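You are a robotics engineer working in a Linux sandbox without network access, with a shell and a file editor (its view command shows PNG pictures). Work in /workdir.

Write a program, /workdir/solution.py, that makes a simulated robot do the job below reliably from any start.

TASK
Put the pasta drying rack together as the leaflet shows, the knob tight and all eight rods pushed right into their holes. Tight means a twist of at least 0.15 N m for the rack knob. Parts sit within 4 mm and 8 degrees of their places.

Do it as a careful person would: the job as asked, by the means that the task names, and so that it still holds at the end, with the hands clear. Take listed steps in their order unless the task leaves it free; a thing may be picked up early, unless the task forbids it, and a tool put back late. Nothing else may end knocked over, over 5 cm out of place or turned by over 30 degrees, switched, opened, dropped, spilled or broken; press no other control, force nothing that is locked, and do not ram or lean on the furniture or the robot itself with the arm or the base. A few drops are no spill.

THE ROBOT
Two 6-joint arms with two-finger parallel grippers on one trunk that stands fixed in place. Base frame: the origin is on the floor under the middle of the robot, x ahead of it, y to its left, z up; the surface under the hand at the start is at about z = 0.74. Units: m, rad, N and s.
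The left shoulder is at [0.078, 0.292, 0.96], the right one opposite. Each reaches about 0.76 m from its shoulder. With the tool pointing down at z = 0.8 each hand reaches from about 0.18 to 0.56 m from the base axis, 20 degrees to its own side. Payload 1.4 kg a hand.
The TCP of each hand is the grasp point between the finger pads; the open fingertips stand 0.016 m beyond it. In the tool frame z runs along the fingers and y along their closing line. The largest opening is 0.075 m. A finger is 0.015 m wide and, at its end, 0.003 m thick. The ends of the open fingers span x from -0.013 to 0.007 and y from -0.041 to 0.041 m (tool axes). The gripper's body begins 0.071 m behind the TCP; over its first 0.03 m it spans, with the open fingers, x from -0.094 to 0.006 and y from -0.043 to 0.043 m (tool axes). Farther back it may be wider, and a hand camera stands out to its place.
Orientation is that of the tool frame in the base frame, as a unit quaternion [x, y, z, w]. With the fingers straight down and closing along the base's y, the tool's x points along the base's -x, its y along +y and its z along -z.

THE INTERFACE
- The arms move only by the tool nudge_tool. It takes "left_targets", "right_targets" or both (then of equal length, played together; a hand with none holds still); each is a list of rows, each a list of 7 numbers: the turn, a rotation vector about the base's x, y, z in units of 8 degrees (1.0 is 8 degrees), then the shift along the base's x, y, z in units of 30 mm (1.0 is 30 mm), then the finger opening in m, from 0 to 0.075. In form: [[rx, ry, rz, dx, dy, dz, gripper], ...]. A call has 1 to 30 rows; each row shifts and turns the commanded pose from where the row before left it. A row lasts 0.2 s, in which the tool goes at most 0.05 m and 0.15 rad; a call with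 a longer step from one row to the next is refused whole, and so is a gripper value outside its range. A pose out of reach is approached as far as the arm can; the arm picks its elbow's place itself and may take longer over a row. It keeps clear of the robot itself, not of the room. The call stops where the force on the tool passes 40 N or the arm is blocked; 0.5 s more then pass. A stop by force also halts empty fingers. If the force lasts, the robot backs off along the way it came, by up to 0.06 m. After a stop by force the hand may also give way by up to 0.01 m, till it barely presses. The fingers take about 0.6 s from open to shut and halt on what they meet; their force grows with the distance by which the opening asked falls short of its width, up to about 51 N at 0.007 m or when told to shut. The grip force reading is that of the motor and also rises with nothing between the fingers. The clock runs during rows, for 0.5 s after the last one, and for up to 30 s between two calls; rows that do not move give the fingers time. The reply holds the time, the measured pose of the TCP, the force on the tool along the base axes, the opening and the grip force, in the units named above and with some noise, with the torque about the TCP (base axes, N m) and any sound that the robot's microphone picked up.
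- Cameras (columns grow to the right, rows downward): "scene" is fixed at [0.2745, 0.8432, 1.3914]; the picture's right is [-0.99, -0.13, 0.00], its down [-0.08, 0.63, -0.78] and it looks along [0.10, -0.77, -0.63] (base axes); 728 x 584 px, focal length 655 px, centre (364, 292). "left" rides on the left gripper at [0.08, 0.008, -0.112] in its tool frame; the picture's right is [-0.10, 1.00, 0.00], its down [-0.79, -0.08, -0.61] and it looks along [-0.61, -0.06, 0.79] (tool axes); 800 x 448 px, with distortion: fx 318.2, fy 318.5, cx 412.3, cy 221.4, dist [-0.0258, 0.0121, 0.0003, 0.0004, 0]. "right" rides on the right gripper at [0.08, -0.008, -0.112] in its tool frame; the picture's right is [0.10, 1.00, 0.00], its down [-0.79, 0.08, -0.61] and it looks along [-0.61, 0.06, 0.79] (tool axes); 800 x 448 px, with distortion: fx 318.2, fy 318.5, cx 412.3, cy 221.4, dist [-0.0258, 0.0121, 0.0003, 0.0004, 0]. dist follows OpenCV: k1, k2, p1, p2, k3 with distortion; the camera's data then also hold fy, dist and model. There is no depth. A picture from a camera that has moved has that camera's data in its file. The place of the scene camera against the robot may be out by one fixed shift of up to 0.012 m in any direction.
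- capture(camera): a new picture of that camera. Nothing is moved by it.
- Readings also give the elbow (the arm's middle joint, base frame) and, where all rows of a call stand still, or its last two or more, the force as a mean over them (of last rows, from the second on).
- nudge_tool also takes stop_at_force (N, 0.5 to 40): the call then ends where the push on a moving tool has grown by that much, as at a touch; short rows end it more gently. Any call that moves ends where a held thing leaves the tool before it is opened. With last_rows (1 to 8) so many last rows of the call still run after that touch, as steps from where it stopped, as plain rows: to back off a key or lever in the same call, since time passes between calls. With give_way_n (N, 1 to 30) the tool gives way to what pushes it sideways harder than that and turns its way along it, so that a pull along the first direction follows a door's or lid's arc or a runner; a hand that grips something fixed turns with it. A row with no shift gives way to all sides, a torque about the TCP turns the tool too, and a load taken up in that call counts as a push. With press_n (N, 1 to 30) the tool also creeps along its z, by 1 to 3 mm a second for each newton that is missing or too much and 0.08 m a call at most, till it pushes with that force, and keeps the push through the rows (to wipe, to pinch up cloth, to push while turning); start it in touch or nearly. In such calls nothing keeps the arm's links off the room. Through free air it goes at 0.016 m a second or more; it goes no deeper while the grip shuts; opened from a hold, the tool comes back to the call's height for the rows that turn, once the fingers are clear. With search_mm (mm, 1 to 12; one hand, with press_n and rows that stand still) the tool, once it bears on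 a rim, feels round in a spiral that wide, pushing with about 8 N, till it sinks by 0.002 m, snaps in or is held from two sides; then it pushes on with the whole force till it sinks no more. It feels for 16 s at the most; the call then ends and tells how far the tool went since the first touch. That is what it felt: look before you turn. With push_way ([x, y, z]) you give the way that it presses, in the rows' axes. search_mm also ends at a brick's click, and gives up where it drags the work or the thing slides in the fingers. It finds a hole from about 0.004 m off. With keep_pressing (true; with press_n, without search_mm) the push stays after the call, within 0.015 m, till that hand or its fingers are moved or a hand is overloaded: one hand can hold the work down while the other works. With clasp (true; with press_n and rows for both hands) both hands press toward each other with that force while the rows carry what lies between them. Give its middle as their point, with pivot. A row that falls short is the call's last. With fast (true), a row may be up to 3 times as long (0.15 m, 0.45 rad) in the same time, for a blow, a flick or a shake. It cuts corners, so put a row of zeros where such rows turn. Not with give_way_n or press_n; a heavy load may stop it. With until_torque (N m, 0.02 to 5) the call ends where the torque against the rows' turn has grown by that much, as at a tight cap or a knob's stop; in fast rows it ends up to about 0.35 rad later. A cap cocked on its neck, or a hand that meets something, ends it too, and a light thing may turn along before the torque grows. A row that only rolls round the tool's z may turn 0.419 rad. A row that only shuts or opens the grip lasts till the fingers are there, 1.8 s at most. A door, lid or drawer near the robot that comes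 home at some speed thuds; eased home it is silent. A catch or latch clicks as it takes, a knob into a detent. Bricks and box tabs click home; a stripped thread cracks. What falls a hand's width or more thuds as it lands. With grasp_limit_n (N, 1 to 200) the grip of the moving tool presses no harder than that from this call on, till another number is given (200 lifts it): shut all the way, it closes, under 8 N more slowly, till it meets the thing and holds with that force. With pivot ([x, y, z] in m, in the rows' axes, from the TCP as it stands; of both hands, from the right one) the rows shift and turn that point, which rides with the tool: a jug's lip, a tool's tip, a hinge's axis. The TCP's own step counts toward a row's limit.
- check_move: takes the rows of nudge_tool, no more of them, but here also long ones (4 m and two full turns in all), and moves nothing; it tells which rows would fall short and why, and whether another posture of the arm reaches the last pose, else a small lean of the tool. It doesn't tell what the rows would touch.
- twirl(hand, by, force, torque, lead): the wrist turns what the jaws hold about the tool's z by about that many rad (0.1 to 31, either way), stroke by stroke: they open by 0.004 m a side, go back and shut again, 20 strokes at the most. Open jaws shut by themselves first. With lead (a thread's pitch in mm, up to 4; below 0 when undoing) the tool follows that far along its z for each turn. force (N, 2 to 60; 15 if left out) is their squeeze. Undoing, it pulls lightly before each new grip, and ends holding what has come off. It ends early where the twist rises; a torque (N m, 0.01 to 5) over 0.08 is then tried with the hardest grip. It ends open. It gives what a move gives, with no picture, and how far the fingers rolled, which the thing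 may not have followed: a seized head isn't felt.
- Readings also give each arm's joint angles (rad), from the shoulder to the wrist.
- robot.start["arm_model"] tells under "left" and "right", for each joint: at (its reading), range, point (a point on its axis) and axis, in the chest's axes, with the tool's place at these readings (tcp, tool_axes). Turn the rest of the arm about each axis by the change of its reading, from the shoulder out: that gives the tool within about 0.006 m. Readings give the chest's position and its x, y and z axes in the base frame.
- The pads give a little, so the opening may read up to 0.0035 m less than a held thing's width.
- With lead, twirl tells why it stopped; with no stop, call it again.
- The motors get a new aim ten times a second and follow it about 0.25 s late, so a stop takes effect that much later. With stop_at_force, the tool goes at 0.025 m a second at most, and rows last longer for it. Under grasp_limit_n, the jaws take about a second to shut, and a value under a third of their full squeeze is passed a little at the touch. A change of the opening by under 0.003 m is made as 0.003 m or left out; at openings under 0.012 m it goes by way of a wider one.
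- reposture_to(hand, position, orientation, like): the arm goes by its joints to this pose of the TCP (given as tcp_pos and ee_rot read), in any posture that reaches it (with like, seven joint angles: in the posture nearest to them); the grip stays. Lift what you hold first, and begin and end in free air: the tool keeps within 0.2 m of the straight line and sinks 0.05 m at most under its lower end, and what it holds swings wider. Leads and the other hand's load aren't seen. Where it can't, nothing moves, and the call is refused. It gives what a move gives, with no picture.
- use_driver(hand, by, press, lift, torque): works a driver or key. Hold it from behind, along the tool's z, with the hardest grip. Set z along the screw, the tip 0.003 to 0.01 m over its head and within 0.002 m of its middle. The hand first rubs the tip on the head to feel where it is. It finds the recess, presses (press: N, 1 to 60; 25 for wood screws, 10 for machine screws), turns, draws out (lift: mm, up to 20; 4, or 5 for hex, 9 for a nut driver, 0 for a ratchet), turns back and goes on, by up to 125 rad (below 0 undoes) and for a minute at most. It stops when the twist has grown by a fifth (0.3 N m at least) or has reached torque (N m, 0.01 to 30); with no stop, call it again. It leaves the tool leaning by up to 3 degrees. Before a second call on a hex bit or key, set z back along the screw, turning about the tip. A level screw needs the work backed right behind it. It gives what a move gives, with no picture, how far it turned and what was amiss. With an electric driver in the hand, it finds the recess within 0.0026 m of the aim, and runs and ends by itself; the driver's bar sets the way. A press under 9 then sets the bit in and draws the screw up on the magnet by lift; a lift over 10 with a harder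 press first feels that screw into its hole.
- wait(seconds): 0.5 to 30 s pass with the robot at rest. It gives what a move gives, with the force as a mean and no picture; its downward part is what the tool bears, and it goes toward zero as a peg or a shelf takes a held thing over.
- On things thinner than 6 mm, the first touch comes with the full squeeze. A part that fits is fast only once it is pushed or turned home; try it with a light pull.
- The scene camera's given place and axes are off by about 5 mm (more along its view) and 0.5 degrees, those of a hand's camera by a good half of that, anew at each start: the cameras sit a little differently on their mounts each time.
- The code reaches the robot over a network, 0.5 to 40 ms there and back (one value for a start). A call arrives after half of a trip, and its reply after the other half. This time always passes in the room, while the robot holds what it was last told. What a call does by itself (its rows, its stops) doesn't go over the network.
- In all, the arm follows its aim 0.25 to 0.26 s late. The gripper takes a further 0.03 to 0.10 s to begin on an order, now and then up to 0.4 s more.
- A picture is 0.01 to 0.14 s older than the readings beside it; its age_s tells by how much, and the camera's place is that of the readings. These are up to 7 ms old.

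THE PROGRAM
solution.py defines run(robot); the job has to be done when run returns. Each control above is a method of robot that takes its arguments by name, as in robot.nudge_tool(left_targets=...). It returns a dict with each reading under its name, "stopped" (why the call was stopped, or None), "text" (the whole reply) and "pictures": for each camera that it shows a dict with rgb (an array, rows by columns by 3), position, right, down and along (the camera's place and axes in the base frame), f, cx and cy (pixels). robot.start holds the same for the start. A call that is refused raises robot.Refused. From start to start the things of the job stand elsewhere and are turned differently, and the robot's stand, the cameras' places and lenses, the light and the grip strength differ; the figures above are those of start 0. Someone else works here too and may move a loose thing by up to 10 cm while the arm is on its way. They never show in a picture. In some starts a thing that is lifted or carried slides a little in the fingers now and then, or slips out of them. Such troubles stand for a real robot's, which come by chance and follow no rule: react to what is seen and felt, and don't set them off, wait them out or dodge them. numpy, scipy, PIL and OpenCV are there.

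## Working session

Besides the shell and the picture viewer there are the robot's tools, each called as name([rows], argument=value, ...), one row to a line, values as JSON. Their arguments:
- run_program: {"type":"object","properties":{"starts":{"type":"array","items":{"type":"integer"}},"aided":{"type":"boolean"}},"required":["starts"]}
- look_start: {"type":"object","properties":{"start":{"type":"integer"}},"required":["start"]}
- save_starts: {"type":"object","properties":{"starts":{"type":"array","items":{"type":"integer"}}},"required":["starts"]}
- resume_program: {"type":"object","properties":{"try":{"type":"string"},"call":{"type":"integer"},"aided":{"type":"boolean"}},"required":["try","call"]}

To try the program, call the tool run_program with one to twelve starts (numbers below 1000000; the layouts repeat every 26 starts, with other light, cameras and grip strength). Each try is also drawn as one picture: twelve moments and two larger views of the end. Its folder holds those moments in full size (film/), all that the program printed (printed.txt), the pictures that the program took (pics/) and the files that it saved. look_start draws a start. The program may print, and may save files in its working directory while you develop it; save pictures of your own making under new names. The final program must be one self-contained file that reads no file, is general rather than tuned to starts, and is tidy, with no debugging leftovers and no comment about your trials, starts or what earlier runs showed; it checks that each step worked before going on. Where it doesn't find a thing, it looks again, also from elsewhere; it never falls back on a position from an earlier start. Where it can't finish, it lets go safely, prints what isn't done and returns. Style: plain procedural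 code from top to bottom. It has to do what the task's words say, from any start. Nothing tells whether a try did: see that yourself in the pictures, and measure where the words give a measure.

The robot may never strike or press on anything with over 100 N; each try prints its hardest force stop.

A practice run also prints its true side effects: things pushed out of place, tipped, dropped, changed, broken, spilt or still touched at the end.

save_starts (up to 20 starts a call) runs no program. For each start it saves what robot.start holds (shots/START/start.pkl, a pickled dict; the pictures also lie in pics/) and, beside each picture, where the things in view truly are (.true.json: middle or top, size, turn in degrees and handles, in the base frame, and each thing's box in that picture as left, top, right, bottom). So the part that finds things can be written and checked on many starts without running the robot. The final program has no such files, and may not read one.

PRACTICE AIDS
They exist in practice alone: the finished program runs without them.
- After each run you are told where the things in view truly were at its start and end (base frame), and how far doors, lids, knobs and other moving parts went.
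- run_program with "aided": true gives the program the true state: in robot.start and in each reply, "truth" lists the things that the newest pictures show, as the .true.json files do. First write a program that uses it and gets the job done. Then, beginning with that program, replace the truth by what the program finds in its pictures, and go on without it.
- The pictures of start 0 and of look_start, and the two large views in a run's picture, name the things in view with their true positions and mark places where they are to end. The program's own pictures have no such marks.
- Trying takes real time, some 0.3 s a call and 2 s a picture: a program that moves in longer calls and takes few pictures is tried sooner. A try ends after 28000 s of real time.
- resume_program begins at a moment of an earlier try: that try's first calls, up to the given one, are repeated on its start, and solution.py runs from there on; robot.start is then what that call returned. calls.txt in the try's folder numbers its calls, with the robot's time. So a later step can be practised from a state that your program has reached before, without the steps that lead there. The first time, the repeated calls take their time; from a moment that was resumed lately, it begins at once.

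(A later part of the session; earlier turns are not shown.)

```bash
cd /workdir; cat src/finding.py src/looking.py
```

```text
# ---------------------------------------------------------------- finding things on the table

CELL = 0.002
FIELD_X, FIELD_Y = np.arange(0.16, 0.92, CELL), np.arange(-0.68, 0.68, CELL)
ROD_ON_REST, ROD_ROW = 0.019, (-0.0635, -0.0212, 0.0212, 0.0635)


def lying(name):
    """The ways in which a part lies about, the usual one first: height of its middle, its turn, half length and width, and yaw symmetry."""
    if name in (LOWER, UPPER):
        return [(0.014, np.eye(3), 0.118, 0.02, np.pi)]
    if name == POST:
        return [(0.013, ry(np.pi / 2), 0.128, 0.012, 2 * np.pi)]
    if name in (RED, GREEN):
        return [(0.012, np.eye(3), HUB_HALF, HUB_HALF, np.pi / 2)]
    if name == SPACER:
        return [(0.017, np.eye(3), 0.015, 0.015, np.pi / 2), (0.014, ry(np.pi / 2), 0.017, 0.014, np.pi)]
    if name == KNOB:
        return [(0.016, np.eye(3), 0.015, 0.015, 0.0), (0.0155, ry(np.pi / 2 - 0.09), 0.016, 0.015, 2 * np.pi)]
    return [(height, ry(np.pi / 2), ROD_HALF, 0.005, np.pi) for height in (ROD_ON_REST, 0.005)]


def top_view(pic, colour, height):
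    """A colour map laid on a level plane; rows run along the base's x, columns along its y."""
    x, y = np.meshgrid(FIELD_X, FIELD_Y, indexing="ij")
    P = apply(inv(camera_state(pic)[0]), np.dstack([x, y, np.full_like(x, TABLE + height)]))
    uv = project(pic, P)
    return lookup(pic["maps"][colour], uv) * in_frame(pic, P, uv, 1).astype(np.float32)


def likely_places(pic, name, way, count, row=(0.0,)):
    """The places (x, y, yaw) where a patch of the part's colour and size lies, or a row of such patches side by side."""
    height, _, length, width, period = way
    image = top_view(pic, SHAPES[name]["colour"], height)
    if name in (SPACER, KNOB):
        surround = 0.7 * image + 0.5 * (1 - top_view(pic, "table", height))
    else:
        surround = image
    cells = int((np.hypot(length, max(row)) + 0.035) / CELL)
    x, y = CELL * np.mgrid[-cells:cells + 1, -cells:cells + 1]
    yaws = np.arange(0, min(period, np.pi) - 0.01, min(0.26, 0.8 * width / length + 0.02)) if period else [0.0]
    scores = []
    for yaw in yaws:
        across = np.min([np.abs(y * np.cos(yaw) - x * np.sin(yaw) - offset) for offset in row], 0)
        beyond = np.maximum(np.abs(x * np.cos(yaw) + y * np.sin(yaw)) - length, across - width)
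        inner, outer = (beyond < 0).astype(np.float32), ((beyond > 0.6 * width) & (beyond < 0.6 * width + 0.012)).astype(np.float32)
        scores.append(cv2.filter2D(image, -1, inner / inner.sum()) - cv2.filter2D(surround, -1, outer / outer.sum()))
    best, turn_index = np.max(scores, 0), np.argmax(scores, 0)
    x, y = np.meshgrid(FIELD_X, FIELD_Y, indexing="ij")
    places = []
    while len(places) < count and best.max() > 0.2:
        i, j = np.unravel_index(best.argmax(), best.shape)
        yaw, dx, dy = yaws[turn_index[i, j]], x - FIELD_X[i], y - FIELD_Y[j]
        places.append((FIELD_X[i], FIELD_Y[j], yaw))
        best[(np.abs(dx * np.cos(yaw) + dy * np.sin(yaw)) < length + 0.02) & (np.abs(dy * np.cos(yaw) - dx * np.sin(yaw)) < width + 0.012)] = 0
    return places


def overlaps(name, T):
    """The known parts in whose room a part at T would lie."""
    balls = SHAPES[name]["balls"]
    centres = apply(T, balls[:, :3])
    return [other for other in THINGS if other in SHAPES and other != name
            and (box_distance(centres, part_boxes(other, where(other))) < 0.3 * balls[:, 3]).mean() > 0.15]


def try_place(pic, name, T, doubt):
    """Fits one part from a guess, the camera taken as it is believed; returns the agreement and the fitted pose."""
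    P, before = WORLD["P"], THINGS.get(name)
    WORLD["P"] = np.zeros((SIZE, SIZE))
    put(name, T, doubt)
    score = fit_picture(pic, [name])[0].get(name, 0.0)
    T = where(name)
    S = view_of(pic, [name]).get(name)
    whole = outline(SHAPES[name], apply(inv(T), camera_state(pic)[0][:3, 3]))[0]
    WORLD["P"] = P
    del THINGS[name]
    if before:
        THINGS[name] = before
    return (score * min(1.0, len(S["X"]) / len(whole) / 0.55) if S else 0.0), T


def try_lying(pic, name, way, x, y, yaw):
    """Fits a part that lies in the given way near a place; returns the agreement and the pose."""
    T = pose([x, y, TABLE + way[0]], rz(yaw) @ way[1])
    if overlaps(name, T):
        return 0.0, T
    score, T = try_place(pic, name, T, [0.006, 0.006, 0.001, 0.005, 0.005, 0.04 + 0.002 / way[2]])
    return score, pose([T[0, 3], T[1, 3], TABLE + way[0]], rz(yaw_of(T[:3, :3] @ way[1].T)) @ way[1])


def enter(name, T):
    put(name, T, [0.012, 0.012, 0.0005 if name in RODS else 1e-4, 0.001, 0.001, 0.06])


def search(pic, names, fallen, need=0.72):
    """Looks in one picture for parts whose places are not known, fallen over if need be, and enters those that it finds."""
    tries = []
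    for name in names:
        for way in lying(name)[:1 + fallen]:
            for x, y, yaw in likely_places(pic, name, way, 10 if name in RODS else 4):
                for extra in np.arange(0, way[4] + 1e-6 - 0.5, 0.52 if name in (SPACER, KNOB) else np.pi) if way[4] else (0,):
                    tries.append((*try_lying(pic, name, way, x, y, yaw + extra), name))
    for score, T, name in sorted(tries, key=lambda t: -t[0]):
        if score >= need and name not in THINGS and not overlaps(name, T):
            enter(name, T)


def search_rests(pic):
    """Looks for rests with their four rods, and enters those that it finds."""
    way = lying(RODS[0])[0]
    found = []
    for x, y, yaw in likely_places(pic, RODS[0], way, 4, ROD_ROW):
        rest = pose([x, y, TABLE + 0.008], rz(yaw))
        if all(np.linalg.norm(T[:2, 3] - [x, y]) > 0.12 for T in WORLD["rests"]):
            fits = [try_lying(pic, RODS[0], way, *apply(rest, [0, offset, 0])[:2], yaw) for offset in ROD_ROW]
            good = [(T, offset) for (score, T), offset in zip(fits, ROD_ROW) if score > 0.7]
            if len(good) == 4:
                R = rz(yaw + np.mean([wrap(np.arctan2(T[1, 2], T[0, 2]) - yaw, np.pi) for T, _ in good]))
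                middle = np.mean([T[:3, 3] - offset * R[:, 1] for T, offset in good], 0)
                found.append((sum(score for score, _ in fits), pose([*middle[:2], TABLE], R)))
    for _, rest in sorted(found, key=lambda f: -f[0]):
        if len(WORLD["rests"]) < 2 and all(np.linalg.norm(T[:2, 3] - rest[:2, 3]) > 0.12 for T in WORLD["rests"]):
            for rod, offset in zip(RODS[4 * len(WORLD["rests"]):], ROD_ROW):
                enter(rod, rest @ pose([0, offset, way[0]], way[1]))
            WORLD["rests"].append(rest)


def yaw_of(R):
    return np.arctan2(R[1, 0] - R[0, 1], R[0, 0] + R[1, 1])


def find_leaflet(pic):
    """The leaflet's card as a box: the leaning rectangle that best covers a patch of paper colour."""
    C = inv(camera_state(pic)[0])
    inner = [(0, y, z) for y in np.linspace(-0.205, 0.205, 9) for z in np.linspace(0.012, 0.29, 6)]
    outer = [(0, y, -0.015) for y in np.linspace(-0.2, 0.2, 15)] + [(0, y, z) for y in (-0.235, 0.235) for z in np.linspace(0.01, 0.15, 4)]
    places = np.array([(x, y, TABLE) for x in np.arange(0.5, 1.0, 0.01) for y in np.arange(-0.35, 0.35, 0.01)])
    best = (0.45, None)
    for yaw in np.radians(np.arange(-36, 37, 3)):
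        R = rz(yaw) @ ry(np.pi / 6)
        P = apply(C, places[:, None] + np.array(inner + outer) @ R.T)
        uv = project(pic, P)
        seen = in_frame(pic, P, uv, 1)
        paper, table = lookup(pic["maps"]["white"], uv), lookup(pic["maps"]["table"], uv)
        score = np.where(seen, paper - table, 0.3)[:, :len(inner)].mean(1) * np.where(seen, table, 0.3)[:, len(inner):].mean(1)
        if score.max() > best[0]:
            best = (score.max(), pose(places[score.argmax()] + R @ [0.05, 0, 0.15], R))
    return best


def find_table_edge(pic):
    """How sharply the table's colour sets in at its near edge, and the x of that edge."""
    x, y = np.meshgrid(np.arange(0.15, 0.5, 0.003), np.arange(-0.45, 0.45, 0.01), indexing="ij")
    P = apply(inv(camera_state(pic)[0]), np.dstack([x, y, np.full_like(x, TABLE)]))
    share = lookup(pic["maps"]["table"], project(pic, P)).mean(1)
    rise = share[4:] - share[:-4]
    return rise.max(), x[rise.argmax() + 2, 0]


def part_boxes(name, T, grow=0.0):
    return [(T @ pose(box[:3]), box[3:] + grow) for box in SHAPES[name]["boxes"]]


def box_distance(points, boxes, reach=0.11):
    """The signed distance from each point to the nearest of the boxes, up to a reach."""
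    flat = np.reshape(points, (-1, 3))
    nearest, heights = np.full(len(flat), reach), flat[:, 2].copy()
    for T, half in boxes:
        span = np.abs(T[:3, :3]) @ half + reach
        near = np.flatnonzero(np.abs(heights - T[2, 3]) < span[2])
        near = near[np.abs(flat[near, 1] - T[1, 3]) < span[1]]
        if len(near):
            x, y, z = np.abs(T[:3, :3].T @ (flat[near] - T[:3, 3]).T) - half[:, None]
            outside = np.sqrt(np.maximum(x, 0) ** 2 + np.maximum(y, 0) ** 2 + np.maximum(z, 0) ** 2)
            nearest[near] = np.minimum(nearest[near], outside + np.minimum(np.maximum(x, np.maximum(y, z)), 0))
    return nearest.reshape(np.shape(points)[:-1])


# ---------------------------------------------------------------- looking

OVERVIEWS = [(0.30, 0.23, 1.0, -8, 4), (0.40, 0.24, 0.98, -45, 12), (0.36, 0.30, 0.96, 22, 6), (0.44, 0.14, 0.99, -25, 22),
             (0.29, 0.15, 0.95, -55, -4), (0.33, 0.40, 0.96, -15, -2)]
AGREES = 0.62


def picture(camera):
    return develop(WORLD["robot"].capture(camera=camera)["pictures"][camera], camera)


def overview_pose(hand, index):
    x, y, z, heading, lean = OVERVIEWS[index]
    return pose([x, y * SIDE[hand], z], tool_axes(np.radians(heading) * SIDE[hand], np.radians(lean)))


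def search_missing(pic, fallen=False):
    """Enters the parts that are not known and that this picture shows."""
    before = known()
    search(pic, [name for name in missing() if name not in RODS], fallen)
    if len(WORLD["rests"]) < 2:
        search_rests(pic)
    else:
        for rod in [name for name in missing() if name in RODS]:
            search(pic, [rod], fallen, 0.8)
    if len(known()) > len(before):
        measure(pic, [name for name in known() if name not in before])


def tell_bars_apart(pic, evidence):
    """From straight above the two bars look alike; slanting views show which has its notch upward.

    Adds this picture's to the evidence that they are named rightly, and swaps them where it falls below zero."""
    if LOWER in THINGS and UPPER in THINGS:
        places, poses = {name: THINGS.pop(name) for name in (LOWER, UPPER)}, {}
        for name, other in ((LOWER, UPPER), (UPPER, LOWER)):
            scores = [try_place(pic, bar, places[name]["T"], [0.002, 0.002, 0.001, 0.005, 0.005, 0.01])[0] for bar in (name, other)]
            evidence += (scores[0] - scores[1]) * (max(scores) > 0.7)
            poses[other] = places[name]["T"]
        THINGS.update(places)
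        if evidence < 0:
            for name, T in poses.items():
                enter(name, T)
    return abs(evidence)


def survey():
    """Finds the table, the leaflet and all parts, and learns how the arms and cameras truly stand."""
    pic = develop(WORLD["robot"].start["pictures"]["scene"], "scene")
    leaflets, edges, evidence = [find_leaflet(pic)], [find_table_edge(pic)], 0.0
    WORLD["leaflet"] = leaflets[0][1]
    search_missing(pic)
    for index in range(len(OVERVIEWS)):
        for hand in SIDE:
            if index > 2:
                travel(OTHER[hand], overview_pose(OTHER[hand], 0))
            travel(hand, overview_pose(hand, index))
            pic = picture(hand)
            aim_camera(pic, known())
            if sum(score > 0.75 for score in measure(pic, known()).values()) >= 2:
                search_missing(pic)
                evidence = tell_bars_apart(pic, evidence)
        pic = picture("scene")
        measure(pic, known())
        search_missing(pic)
        if index < 2:
            leaflets.append(find_leaflet(pic))
            edges.append(find_table_edge(pic))
            WORLD["leaflet"] = max(leaflets, key=lambda found: found[0])[1]
        if index >= 1 and not missing():
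            break
    if missing():
        raise Setback("not found: %s" % ", ".join(missing()))
    places = np.array([where(name)[:3, 3] for name in known()])
    WORLD["table"] = min(max(edges)[1], places[:, 0].min()), places[:, 1].min() - 0.06, places[:, 1].max() + 0.06


def look(camera, names, others=3):
    """Measures the named things in a new picture, with a few near them that steady the camera's pose; returns how well they agree."""
    pic = picture(camera)
    eye = camera_state(pic)[0][:3, 3]
    rest = sorted(view_of(pic, [name for name in known() if name not in names]), key=lambda name: np.linalg.norm(where(name)[:3, 3] - eye))
    scores = measure(pic, list(names) + rest[:others], AGREES)
    return [scores.get(name, 0.0) for name in names]


def viewing_pose(hand, point, heading, lean, distance, angle):
    """The tool's pose from which its camera sees a point at a distance, so many degrees off the fingers' direction."""
    R = tool_axes(heading, np.radians(lean))
    sight = np.array([-np.sin(np.radians(angle)), 0, np.cos(np.radians(angle))])
    return pose(point - R @ (ARMS[hand]["mount"][:3, 3] + distance * sight), R)


def seen_from(hand, q, names, point):
    """How much of the named things' edges near a point the hand's camera would see from these joint angles."""
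    now, ARMS[hand]["q"] = ARMS[hand]["q"], readings_for(hand, q)
    views = view_of(dict(WORLD["robot"].start["pictures"][hand], camera=hand), names)
    ARMS[hand]["q"] = now
    return [views[name]["weight"] @ np.exp(-np.linalg.norm(apply(where(name), views[name]["X"]) - point, axis=1) / 0.08)
            if name in views else 0.0 for name in names]


def watch(hand, names, point, coming=()):
    """Takes a hand to where its camera has a good view of the named things near a point, across the other camera's view.

    The other arm may yet go to the joint angles in coming."""
    tilts = (25, 40, 55) if point[2] < TABLE + 0.1 else (55, 70)
    views = list(product((0, 25, -25, 50, -50, 75, -75), tilts, (0.2, 0.24, 0.3, 0.38)))
    poses = np.array([viewing_pose(hand, point, bearing(hand, point) + np.radians(swing), lean, distance, 17) for swing, lean, distance in views])
    Q, room = joints_for(hand, poses)
    gap = gaps(hand, Q, OPEN, obstacles(carried(hand)), load_balls(hand), [true_joints(OTHER[hand]), *coming])
    other_sight = unit(camera_state({"camera": OTHER[hand]})[0][:3, 3] - point)
    options = []
    for i in np.flatnonzero((room > 0.08) & (gap > 0.02)):
        repeat = abs(unit(apply(poses[i], ARMS[hand]["mount"][:3, 3]) - point) @ other_sight)
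        options.append((4 * views[i][2] + 1.5 * repeat + 0.25 * np.abs(Q[i] - ARMS[hand]["q"]).max(), i))
    if not options:
        raise Setback("the %s hand finds no place to look from" % hand)
    best = min((cost - np.log(np.add(seen_from(hand, Q[i], names, point), 1)).sum(), i) for cost, i in sorted(options)[:25])[1]
    ARMS[hand]["opening"] = ARMS[hand]["opening"] if carried(hand) else OPEN
    travel(hand, poses[best])
```

```bash
cd /workdir; cat src/motion.py
```

```text
# ---------------------------------------------------------------- moving soft, rubbing joints

FRICTION = np.array([4.0, 11.0, 7.5, 5.5, 6.0, 4.7]) * 1e-3
JOINT_STEP = np.array([0.12, 0.14, 0.16, 0.14, 0.15, 0.2])
LEVER = np.array([0.55, 0.6, 0.45, 0.3, 0.2, 0.15])
MASS = {LOWER: 0.14, UPPER: 0.14, POST: 0.08, RED: 0.05, GREEN: 0.05, SPACER: 0.015, KNOB: 0.015}
AIM_LOST = np.diag([0.015] * 3 + [0.05] * 3) ** 2
ARMS_APART = 0.02
OPEN = 0.075


class Setback(Exception):
    """A step did not go as planned."""


def read_joints(reply, hand):
    """The joint readings, sharpened with the more finely given place of the TCP."""
    q = np.delete(np.array(reply[hand + "_joint angles"], float), 2)
    J = jacobian(hand, q)[:3]
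    return q + J.T @ np.linalg.solve(J @ J.T + 0.06 * np.eye(3), reply[hand + "_tcp_pos"] - forward(hand, q)[:3, 3])


def begin(robot):
    start = robot.start
    WORLD.update({"robot": robot, "P": np.zeros((SIZE, SIZE)), "table tint": {}, "rests": [], "leaflet": None, "site": None,
                  "rack": [], "holes": {}, "tight": False, "chance": np.random.default_rng(1)})
    THINGS.clear()
    for hand in SIDE:
        q = read_joints(start, hand)
        ARMS[hand] = {"q": q, "aim": forward(hand, q), "errors": ARM_ERRORS.copy(), "way": np.zeros(6), "load": np.zeros(6), "push": np.zeros(6),
                      "friction": FRICTION.copy(), "droop": np.zeros(6),
                      "lag doubt": np.diag(np.concatenate([0.25 * FRICTION, np.full(6, 0.002), np.full(6, 0.004)]) ** 2),
                      "width": start[hand + "_grip_width"], "opening": OPEN,
                      "mount": inv(forward(hand, q)) @ stated_pose(start["pictures"][hand])}
        WORLD["P"][SLOT[hand], SLOT[hand]] = arm_doubt(hand)
    put("scene", stated_pose(start["pictures"]["scene"]), [0.008] * 3 + [0.008] * 3)


def ask(control, **arguments):
    """Calls one of the robot's controls and takes in the readings of its reply."""
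    reply = getattr(WORLD["robot"], control)(**arguments)
    for hand in SIDE:
        note_joints(hand, read_joints(reply, hand))
        ARMS[hand]["width"] = reply[hand + "_grip_width"]
    return reply


def carried(hand):
    return [name for name in THINGS if carrier(name) == hand]


def load_torque(hand, q, push):
    """The torque on the joints from what the hand carries, and from its push on the world: a force and a moment at the TCP."""
    torque = -jacobian(hand, q).T @ push
    for name in carried(hand):
        if THINGS[name]["parent"] == hand:
            torque -= 9.81 * MASS.get(name, 0.007) * jacobian(hand, q, THINGS[name]["T"][:3, 3])[2]
    return torque


def play(aims, **options):
    """Sends each hand's commanded poses, a row each; returns the last reply."""
    count = max(len(poses) for poses in aims.values())
    rows = {}
    for hand, poses in aims.items():
        poses = [ARMS[hand]["aim"]] + poses + poses[-1:] * (count - len(poses))
        rows[hand] = [np.roll(step_between(A, B), 3) / np.repeat([np.radians(8), 0.03], 3) for A, B in zip(poses, poses[1:])]
    pieces = [int(max(max(np.linalg.norm(r[i][:3]) / 1.07, np.linalg.norm(r[i][3:]) / 1.66) for r in rows.values())) + 1 for i in range(count)]
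    rows = {hand: [[*map(float, row / n), ARMS[hand]["opening"]] for row, n in zip(rows[hand], pieces) for _ in range(n)] for hand in rows}
    for first in range(0, sum(pieces), 30):
        reply = ask("nudge_tool", **{hand + "_targets": rows[hand][first:first + 30] for hand in rows}, **options)
        if "out of reach" in reply["text"]:
            reply["stopped"] = reply["stopped"] or "an arm fell short"
        if reply["stopped"]:
            for hand in aims:
                lose_aim(hand)
            return reply
    for hand in aims:
        ARMS[hand]["aim"] = aims[hand][-1]
    return reply


def lose_aim(hand):
    """After the robot has set the commanded pose by itself, it is taken to lie where the tool is."""
    ARMS[hand]["aim"] = forward(hand, ARMS[hand]["q"])
    ARMS[hand]["lag doubt"][12:, 12:] += AIM_LOST


def joint_lag(hand):
    """How far each joint is commanded beyond where it is."""
    arm = ARMS[hand]
    return np.linalg.solve(jacobian(hand, true_joints(hand)), step_between(forward(hand, arm["q"]), arm["aim"]))


def leading_aims(hand, Q, push):
    """Commanded poses that lead the wanted joint angles by droop, load and friction, while the push changes to a new one.

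    Also gives how each joint is last pulled."""
    arm, last = ARMS[hand], true_joints(hand)
    pull = np.clip((joint_lag(hand) - arm["droop"] + load_torque(hand, last, arm["push"]) / STIFFNESS) / arm["friction"], -1, 1)
    aims = []
    for q, reading, wrench in zip(Q, readings_for(hand, Q), np.linspace(arm["push"], push, len(Q) + 1)[1:]):
        pull = np.clip(pull + (q - last) / 0.001, -1, 1)
        lead = arm["droop"] + arm["friction"] * pull - load_torque(hand, q, wrench) / STIFFNESS
        aims.append(displaced(forward(hand, reading), jacobian(hand, q) @ lead))
        last = q
    return aims, pull


def learn_lag(hand, pull, steps):
    """Refines the joints' friction and droop, and the commanded pose itself, from where a move through free air has ended."""
    arm = ARMS[hand]
    way, P = np.abs(steps).sum(0), arm["lag doubt"]
    keep = np.repeat([1, np.exp(-way.sum()), 1], 6)
    fresh = np.concatenate([0.1 * FRICTION * min(way.sum(), 1), np.sqrt(1 - keep[6:12] ** 2) * [2, 3, 4, 4, 2, 2] * 1e-3, np.full(6, 1e-4)])
    P = P * np.outer(keep, keep) + np.diag(fresh ** 2)
    guess = keep * np.concatenate([arm["friction"], arm["droop"], np.zeros(6)])
    used = (np.abs(pull) == 1) & (way > 0.0015)
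    H = np.hstack([np.diag(pull), np.eye(6), np.linalg.inv(jacobian(hand, true_joints(hand)))])[used]
    noise = np.eye(len(H)) * (0.0013 + 0.04 * np.abs(steps[-2:]).max()) ** 2
    miss = (joint_lag(hand) + arm["load"] / STIFFNESS)[used] - H @ guess
    if miss @ np.linalg.solve(H @ P @ H.T + noise, miss) > 60:
        P[12:, 12:] += AIM_LOST
    gain = np.linalg.solve(H @ P @ H.T + noise, H @ P).T
    guess = guess + gain @ miss
    arm.update({"friction": np.clip(guess[:6], 0.4 * FRICTION, 2.2 * FRICTION), "droop": guess[6:12],
                "aim": displaced(arm["aim"], -guess[12:]), "lag doubt": P - gain @ H @ P})


def follow(paths, free=True, pushes=None, fingers_first=False, **options):
    """Leads each hand along rows of joint angles, at whose end it pushes as given. A stop that was not asked for is a setback."""
    starts = {hand: true_joints(hand) for hand in paths}
    pushes = pushes or dict.fromkeys(paths, np.zeros(6))
    led = {hand: leading_aims(hand, Q, pushes[hand]) for hand, Q in paths.items()}
    reply = play({hand: [ARMS[hand]["aim"]] * fingers_first + aims for hand, (aims, _) in led.items()}, **options)
    for hand, Q in paths.items():
        push = np.zeros(6) if reply["stopped"] else pushes[hand]
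        ARMS[hand].update(push=push, load=load_torque(hand, ARMS[hand]["q"], push))
        if free and not reply["stopped"]:
            learn_lag(hand, led[hand][1], np.diff([starts[hand], *Q], axis=0))
    if reply["stopped"] and not options:
        raise Setback("a move was stopped: %s" % reply["stopped"])
    return reply


def timed(hand, Q, pace=1.0):
    """Rows along a line of joint angles that start and end gently, and over which the joints' errors change slowly."""
    poses = forward(hand, Q)
    steps = np.array([step_between(A, B) for A, B in zip(poses, poses[1:])])
    effort = np.max([np.linalg.norm(steps[:, :3], axis=1) / 0.04, np.linalg.norm(steps[:, 3:], axis=1) / 0.125,
                     np.abs(np.diff(Q, axis=0) / JOINT_STEP).max(1)], 0) / pace
    effort = np.maximum(effort, np.abs(np.diff(Q - readings_for(hand, Q), axis=0)).max(1) / 0.014) + 1e-6
    along = np.concatenate([[0], np.cumsum(effort)])
    count = int(np.ceil(along[-1] + 1.4))
    steps = np.minimum(1, np.minimum(0.45 * np.arange(1, count + 1), 0.28 * np.arange(count, 0, -1)))
    return np.column_stack([np.interp(np.cumsum(steps) / steps.sum() * along[-1], along, column) for column in np.transpose(Q)])


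def reached(hand, poses):
    """The joint angles for poses of the tool."""
    Q, room = joints_for(hand, np.asarray(poses))
    if room.min() < 0.012:
        raise Setback("a pose lies out of the %s arm's reach" % hand)
    return Q


def rows_through(hand, poses, pace):
    return timed(hand, np.vstack([true_joints(hand), reached(hand, poses)]), pace)


def straight_rows(hand, T, pace):
    A = tool_pose(hand)
    step = step_between(A, T)
    count = int(np.linalg.norm(step / np.repeat([0.012, 0.08], 3))) + 1
    return rows_through(hand, [displaced(A, step * (i + 1) / count) for i in range(count)], pace)


def go_straight(hand, T, pace=0.5, free=True):
    return follow({hand: straight_rows(hand, T, pace)}, free)


def fine_step(hand, T, point, weights):
    """The joint step that best brings the tool to T, seeing that every joint that moves lands a little off.

    The point is in the tool frame; the weights turn its miss, and that of the tool's turn, into shares of what is allowed."""
    miss = weights @ step_between(tool_pose(hand) @ pose(point), T @ pose(point))
    J = weights @ jacobian(hand, true_joints(hand), point)
    best = (miss @ miss, np.zeros(6))
    for used in list(product((False, True), repeat=6))[1:]:
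        K, step = J[:, list(used)], np.zeros(6)
        step[list(used)] = np.linalg.solve(K.T @ K + 50 * np.eye(K.shape[1]), K.T @ miss)
        cost = np.sum((J @ step - miss) ** 2) + 0.0012 ** 2 * np.sum(K ** 2)
        if cost < best[0] and np.abs(step[list(used)]).min() > 0.002:
            best = (cost, step)
    return np.linalg.norm(miss), best[1]


def allowing(across, along, angle, way=UP):
    """Weights for a miss across and along a way, and for a miss in the turn."""
    return block_diag((np.eye(3) - np.outer(way, way)) / across + np.outer(way, way) / along, np.eye(3) / angle)


def settle(aims, tries=2):
    """Corrects each hand that is farther from its aim (pose, point, weights) than is allowed."""
    for _ in range(tries):
        steps = {hand: fine_step(hand, *aim) for hand, aim in aims.items()}
        paths = {hand: timed(hand, true_joints(hand) + [0 * step, step], 0.5) if miss > 12 else [true_joints(hand) + step]
                 for hand, (miss, step) in steps.items() if miss > 1 and step.any()}
        if paths:
            follow(paths)


def grip(hand, opening):
    """Opens or shuts the fingers where they are."""
    ARMS[hand]["opening"] = opening
    play({hand: [ARMS[hand]["aim"]]})


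# ---------------------------------------------------------------- keeping clear of things

def fixture_boxes():
    """The leaflet and the rods' rests, each a plate with two ridges."""
    boxes = [] if WORLD["leaflet"] is None else [(WORLD["leaflet"], np.array([0.055, 0.23, 0.16]))]
    for rest in WORLD["rests"]:
        boxes.append((rest @ pose([0, 0, 0.003]), np.array([0.06, 0.09, 0.003])))
        boxes += [(rest @ pose([x, 0, 0.01]), np.array([0.006, 0.088, 0.01])) for x in (-0.046, 0.046)]
    return boxes


def obstacles(skip=()):
    return [box for name in known() if name not in skip for box in part_boxes(name, where(name))] + fixture_boxes()


def balls_of(name, T):
    return np.column_stack([apply(T, SHAPES[name]["balls"][:, :3]), SHAPES[name]["balls"][:, 3]])


def load_balls(hand):
    return np.vstack([NO_BALLS] + [balls_of(name, inv(tool_pose(hand)) @ where(name)) for name in carried(hand)])


def gaps(hand, Q, width, boxes, extra=NO_BALLS, other=()):
    """For each set of joint angles, the least gap (up to 0.05 m) between the arm with extra balls and the table, the trunk,
    the boxes and the other arm at its rows of joint angles. The arm's bulk keeps farther off than the fingers do."""
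    Q = np.asarray(Q)
    centres, radii = arm_balls(hand, Q.reshape(-1, 6), width, extra)
    radii = radii + np.where(radii > 0.0185, 0.005, 0)
    front = FINGER_BALLS + len(PALM) + len(extra) + 3
    gap = (np.minimum(box_distance(centres, boxes), centres[..., 2] - TABLE) - radii).min(1)
    gap = np.minimum(gap, (box_distance(centres[:, :front], TRUNK_BOXES) - radii[:front]).min(1))
    if len(other) and len(centres):
        others, sizes = arm_balls(OTHER[hand], np.asarray(other), ARMS[OTHER[hand]]["width"])
        apart = (cdist(centres.reshape(-1, 3), others.reshape(-1, 3)) - np.tile(sizes, len(others))).min(1)
        gap = np.minimum(gap, (apart.reshape(len(centres), -1) - radii).min(1) - ARMS_APART)
    return np.minimum(gap, 0.05).reshape(Q.shape[:-1])


def joint_line(vias):
    pieces = [np.linspace(a, b, int(np.abs(b - a) @ LEVER / 0.03) + 2)[1:] for a, b in zip(vias, vias[1:])]
    return np.vstack([vias[0]] + pieces)


def route(hand, goal, margin=0.03):
    """A line of joint angles from where the arm is to the goal that keeps clear of everything."""
    start, chance = true_joints(hand), WORLD["chance"]
    around = max(ARMS[hand]["width"], ARMS[hand]["opening"]), obstacles(carried(hand)), load_balls(hand), [true_joints(OTHER[hand])]
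    ends = gaps(hand, [start, goal], *around)
    low, high = np.minimum(LOW + [0.2, 0.2, 1.2, 0.2, 0.2, 0.2], np.minimum(start, goal)), np.maximum(HIGH - 0.2, np.maximum(start, goal))

    def shortfall(vias):
        Q = joint_line([start] + vias + [goal])
        tools = forward(hand, Q)[:, :3, 3]
        need = np.minimum(*[end - 0.002 + 0.25 * np.linalg.norm(tools - tools[i], axis=1) for i, end in ((0, ends[0]), (-1, ends[1]))])
        lack = np.minimum(need, margin) - gaps(hand, Q, *around)
        return 60 * max(lack.max(), 0) + 0.1 * np.abs(np.diff(Q, axis=0)).max(1).sum(), lack.max(), vias

    def raised(q, up, back):
        T = forward(hand, q)
        T = shifted(T, up * UP - back * unit((T[:3, 3] - arm_base(hand)) * [1, 1, 0]))
        return np.clip(solve_arm(hand, T)[0], low, high)

    best = shortfall([])
    for attempt in range(260):
        if best[1] <= 0 and (not best[2] or attempt >= 10) or best[1] < 0.3 * margin and attempt >= 100:
            break
        if attempt < 10 or attempt % 3 == 0 or not best[2]:
            up, back = chance.uniform(0, 0.04 + 0.03 * min(attempt, 8), 2), chance.uniform(-0.02, 0.03 * min(attempt, 8), 2)
            f = chance.uniform(0, 0.4)
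            vias = [raised(start + f * (goal - start), up[0], back[0]), raised(goal + f * (start - goal), up[1], back[1])]
        else:
            vias = [np.clip(q + chance.normal(0, chance.choice([0.06, 0.15, 0.4]), 6) * chance.integers(0, 2, 6), low, high) for q in best[2]]
        best = min(best, shortfall(vias), key=lambda b: b[0])
    if best[1] > 0.7 * margin:
        raise Setback("the %s arm finds no clear way" % hand)
    return joint_line([start] + best[2] + [goal])


def travel(hand, T):
    follow({hand: timed(hand, route(hand, reached(hand, T)))})


def back_off(hands, distance=0.05):
    """Draws the hands back along their fingers, as far as they can reach."""
    paths = {}
    for hand in hands:
        poses = np.array([backed(tool_pose(hand), d) for d in np.arange(distance, 0, -0.01)[::-1]])
        poses = poses[np.minimum.accumulate(joints_for(hand, poses)[1]) > 0.012]
        paths[hand] = rows_through(hand, poses, 0.5) if len(poses) else [true_joints(hand)]
    follow(paths)


def stand_back(hand):
    T = pose([0.3, 0.42 * SIDE[hand], 1.0], tool_axes(0.2 * SIDE[hand], 0.25))
    if np.linalg.norm(tool_pose(hand)[:3, 3] - T[:3, 3]) > 0.03:
        travel(hand, T)
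```

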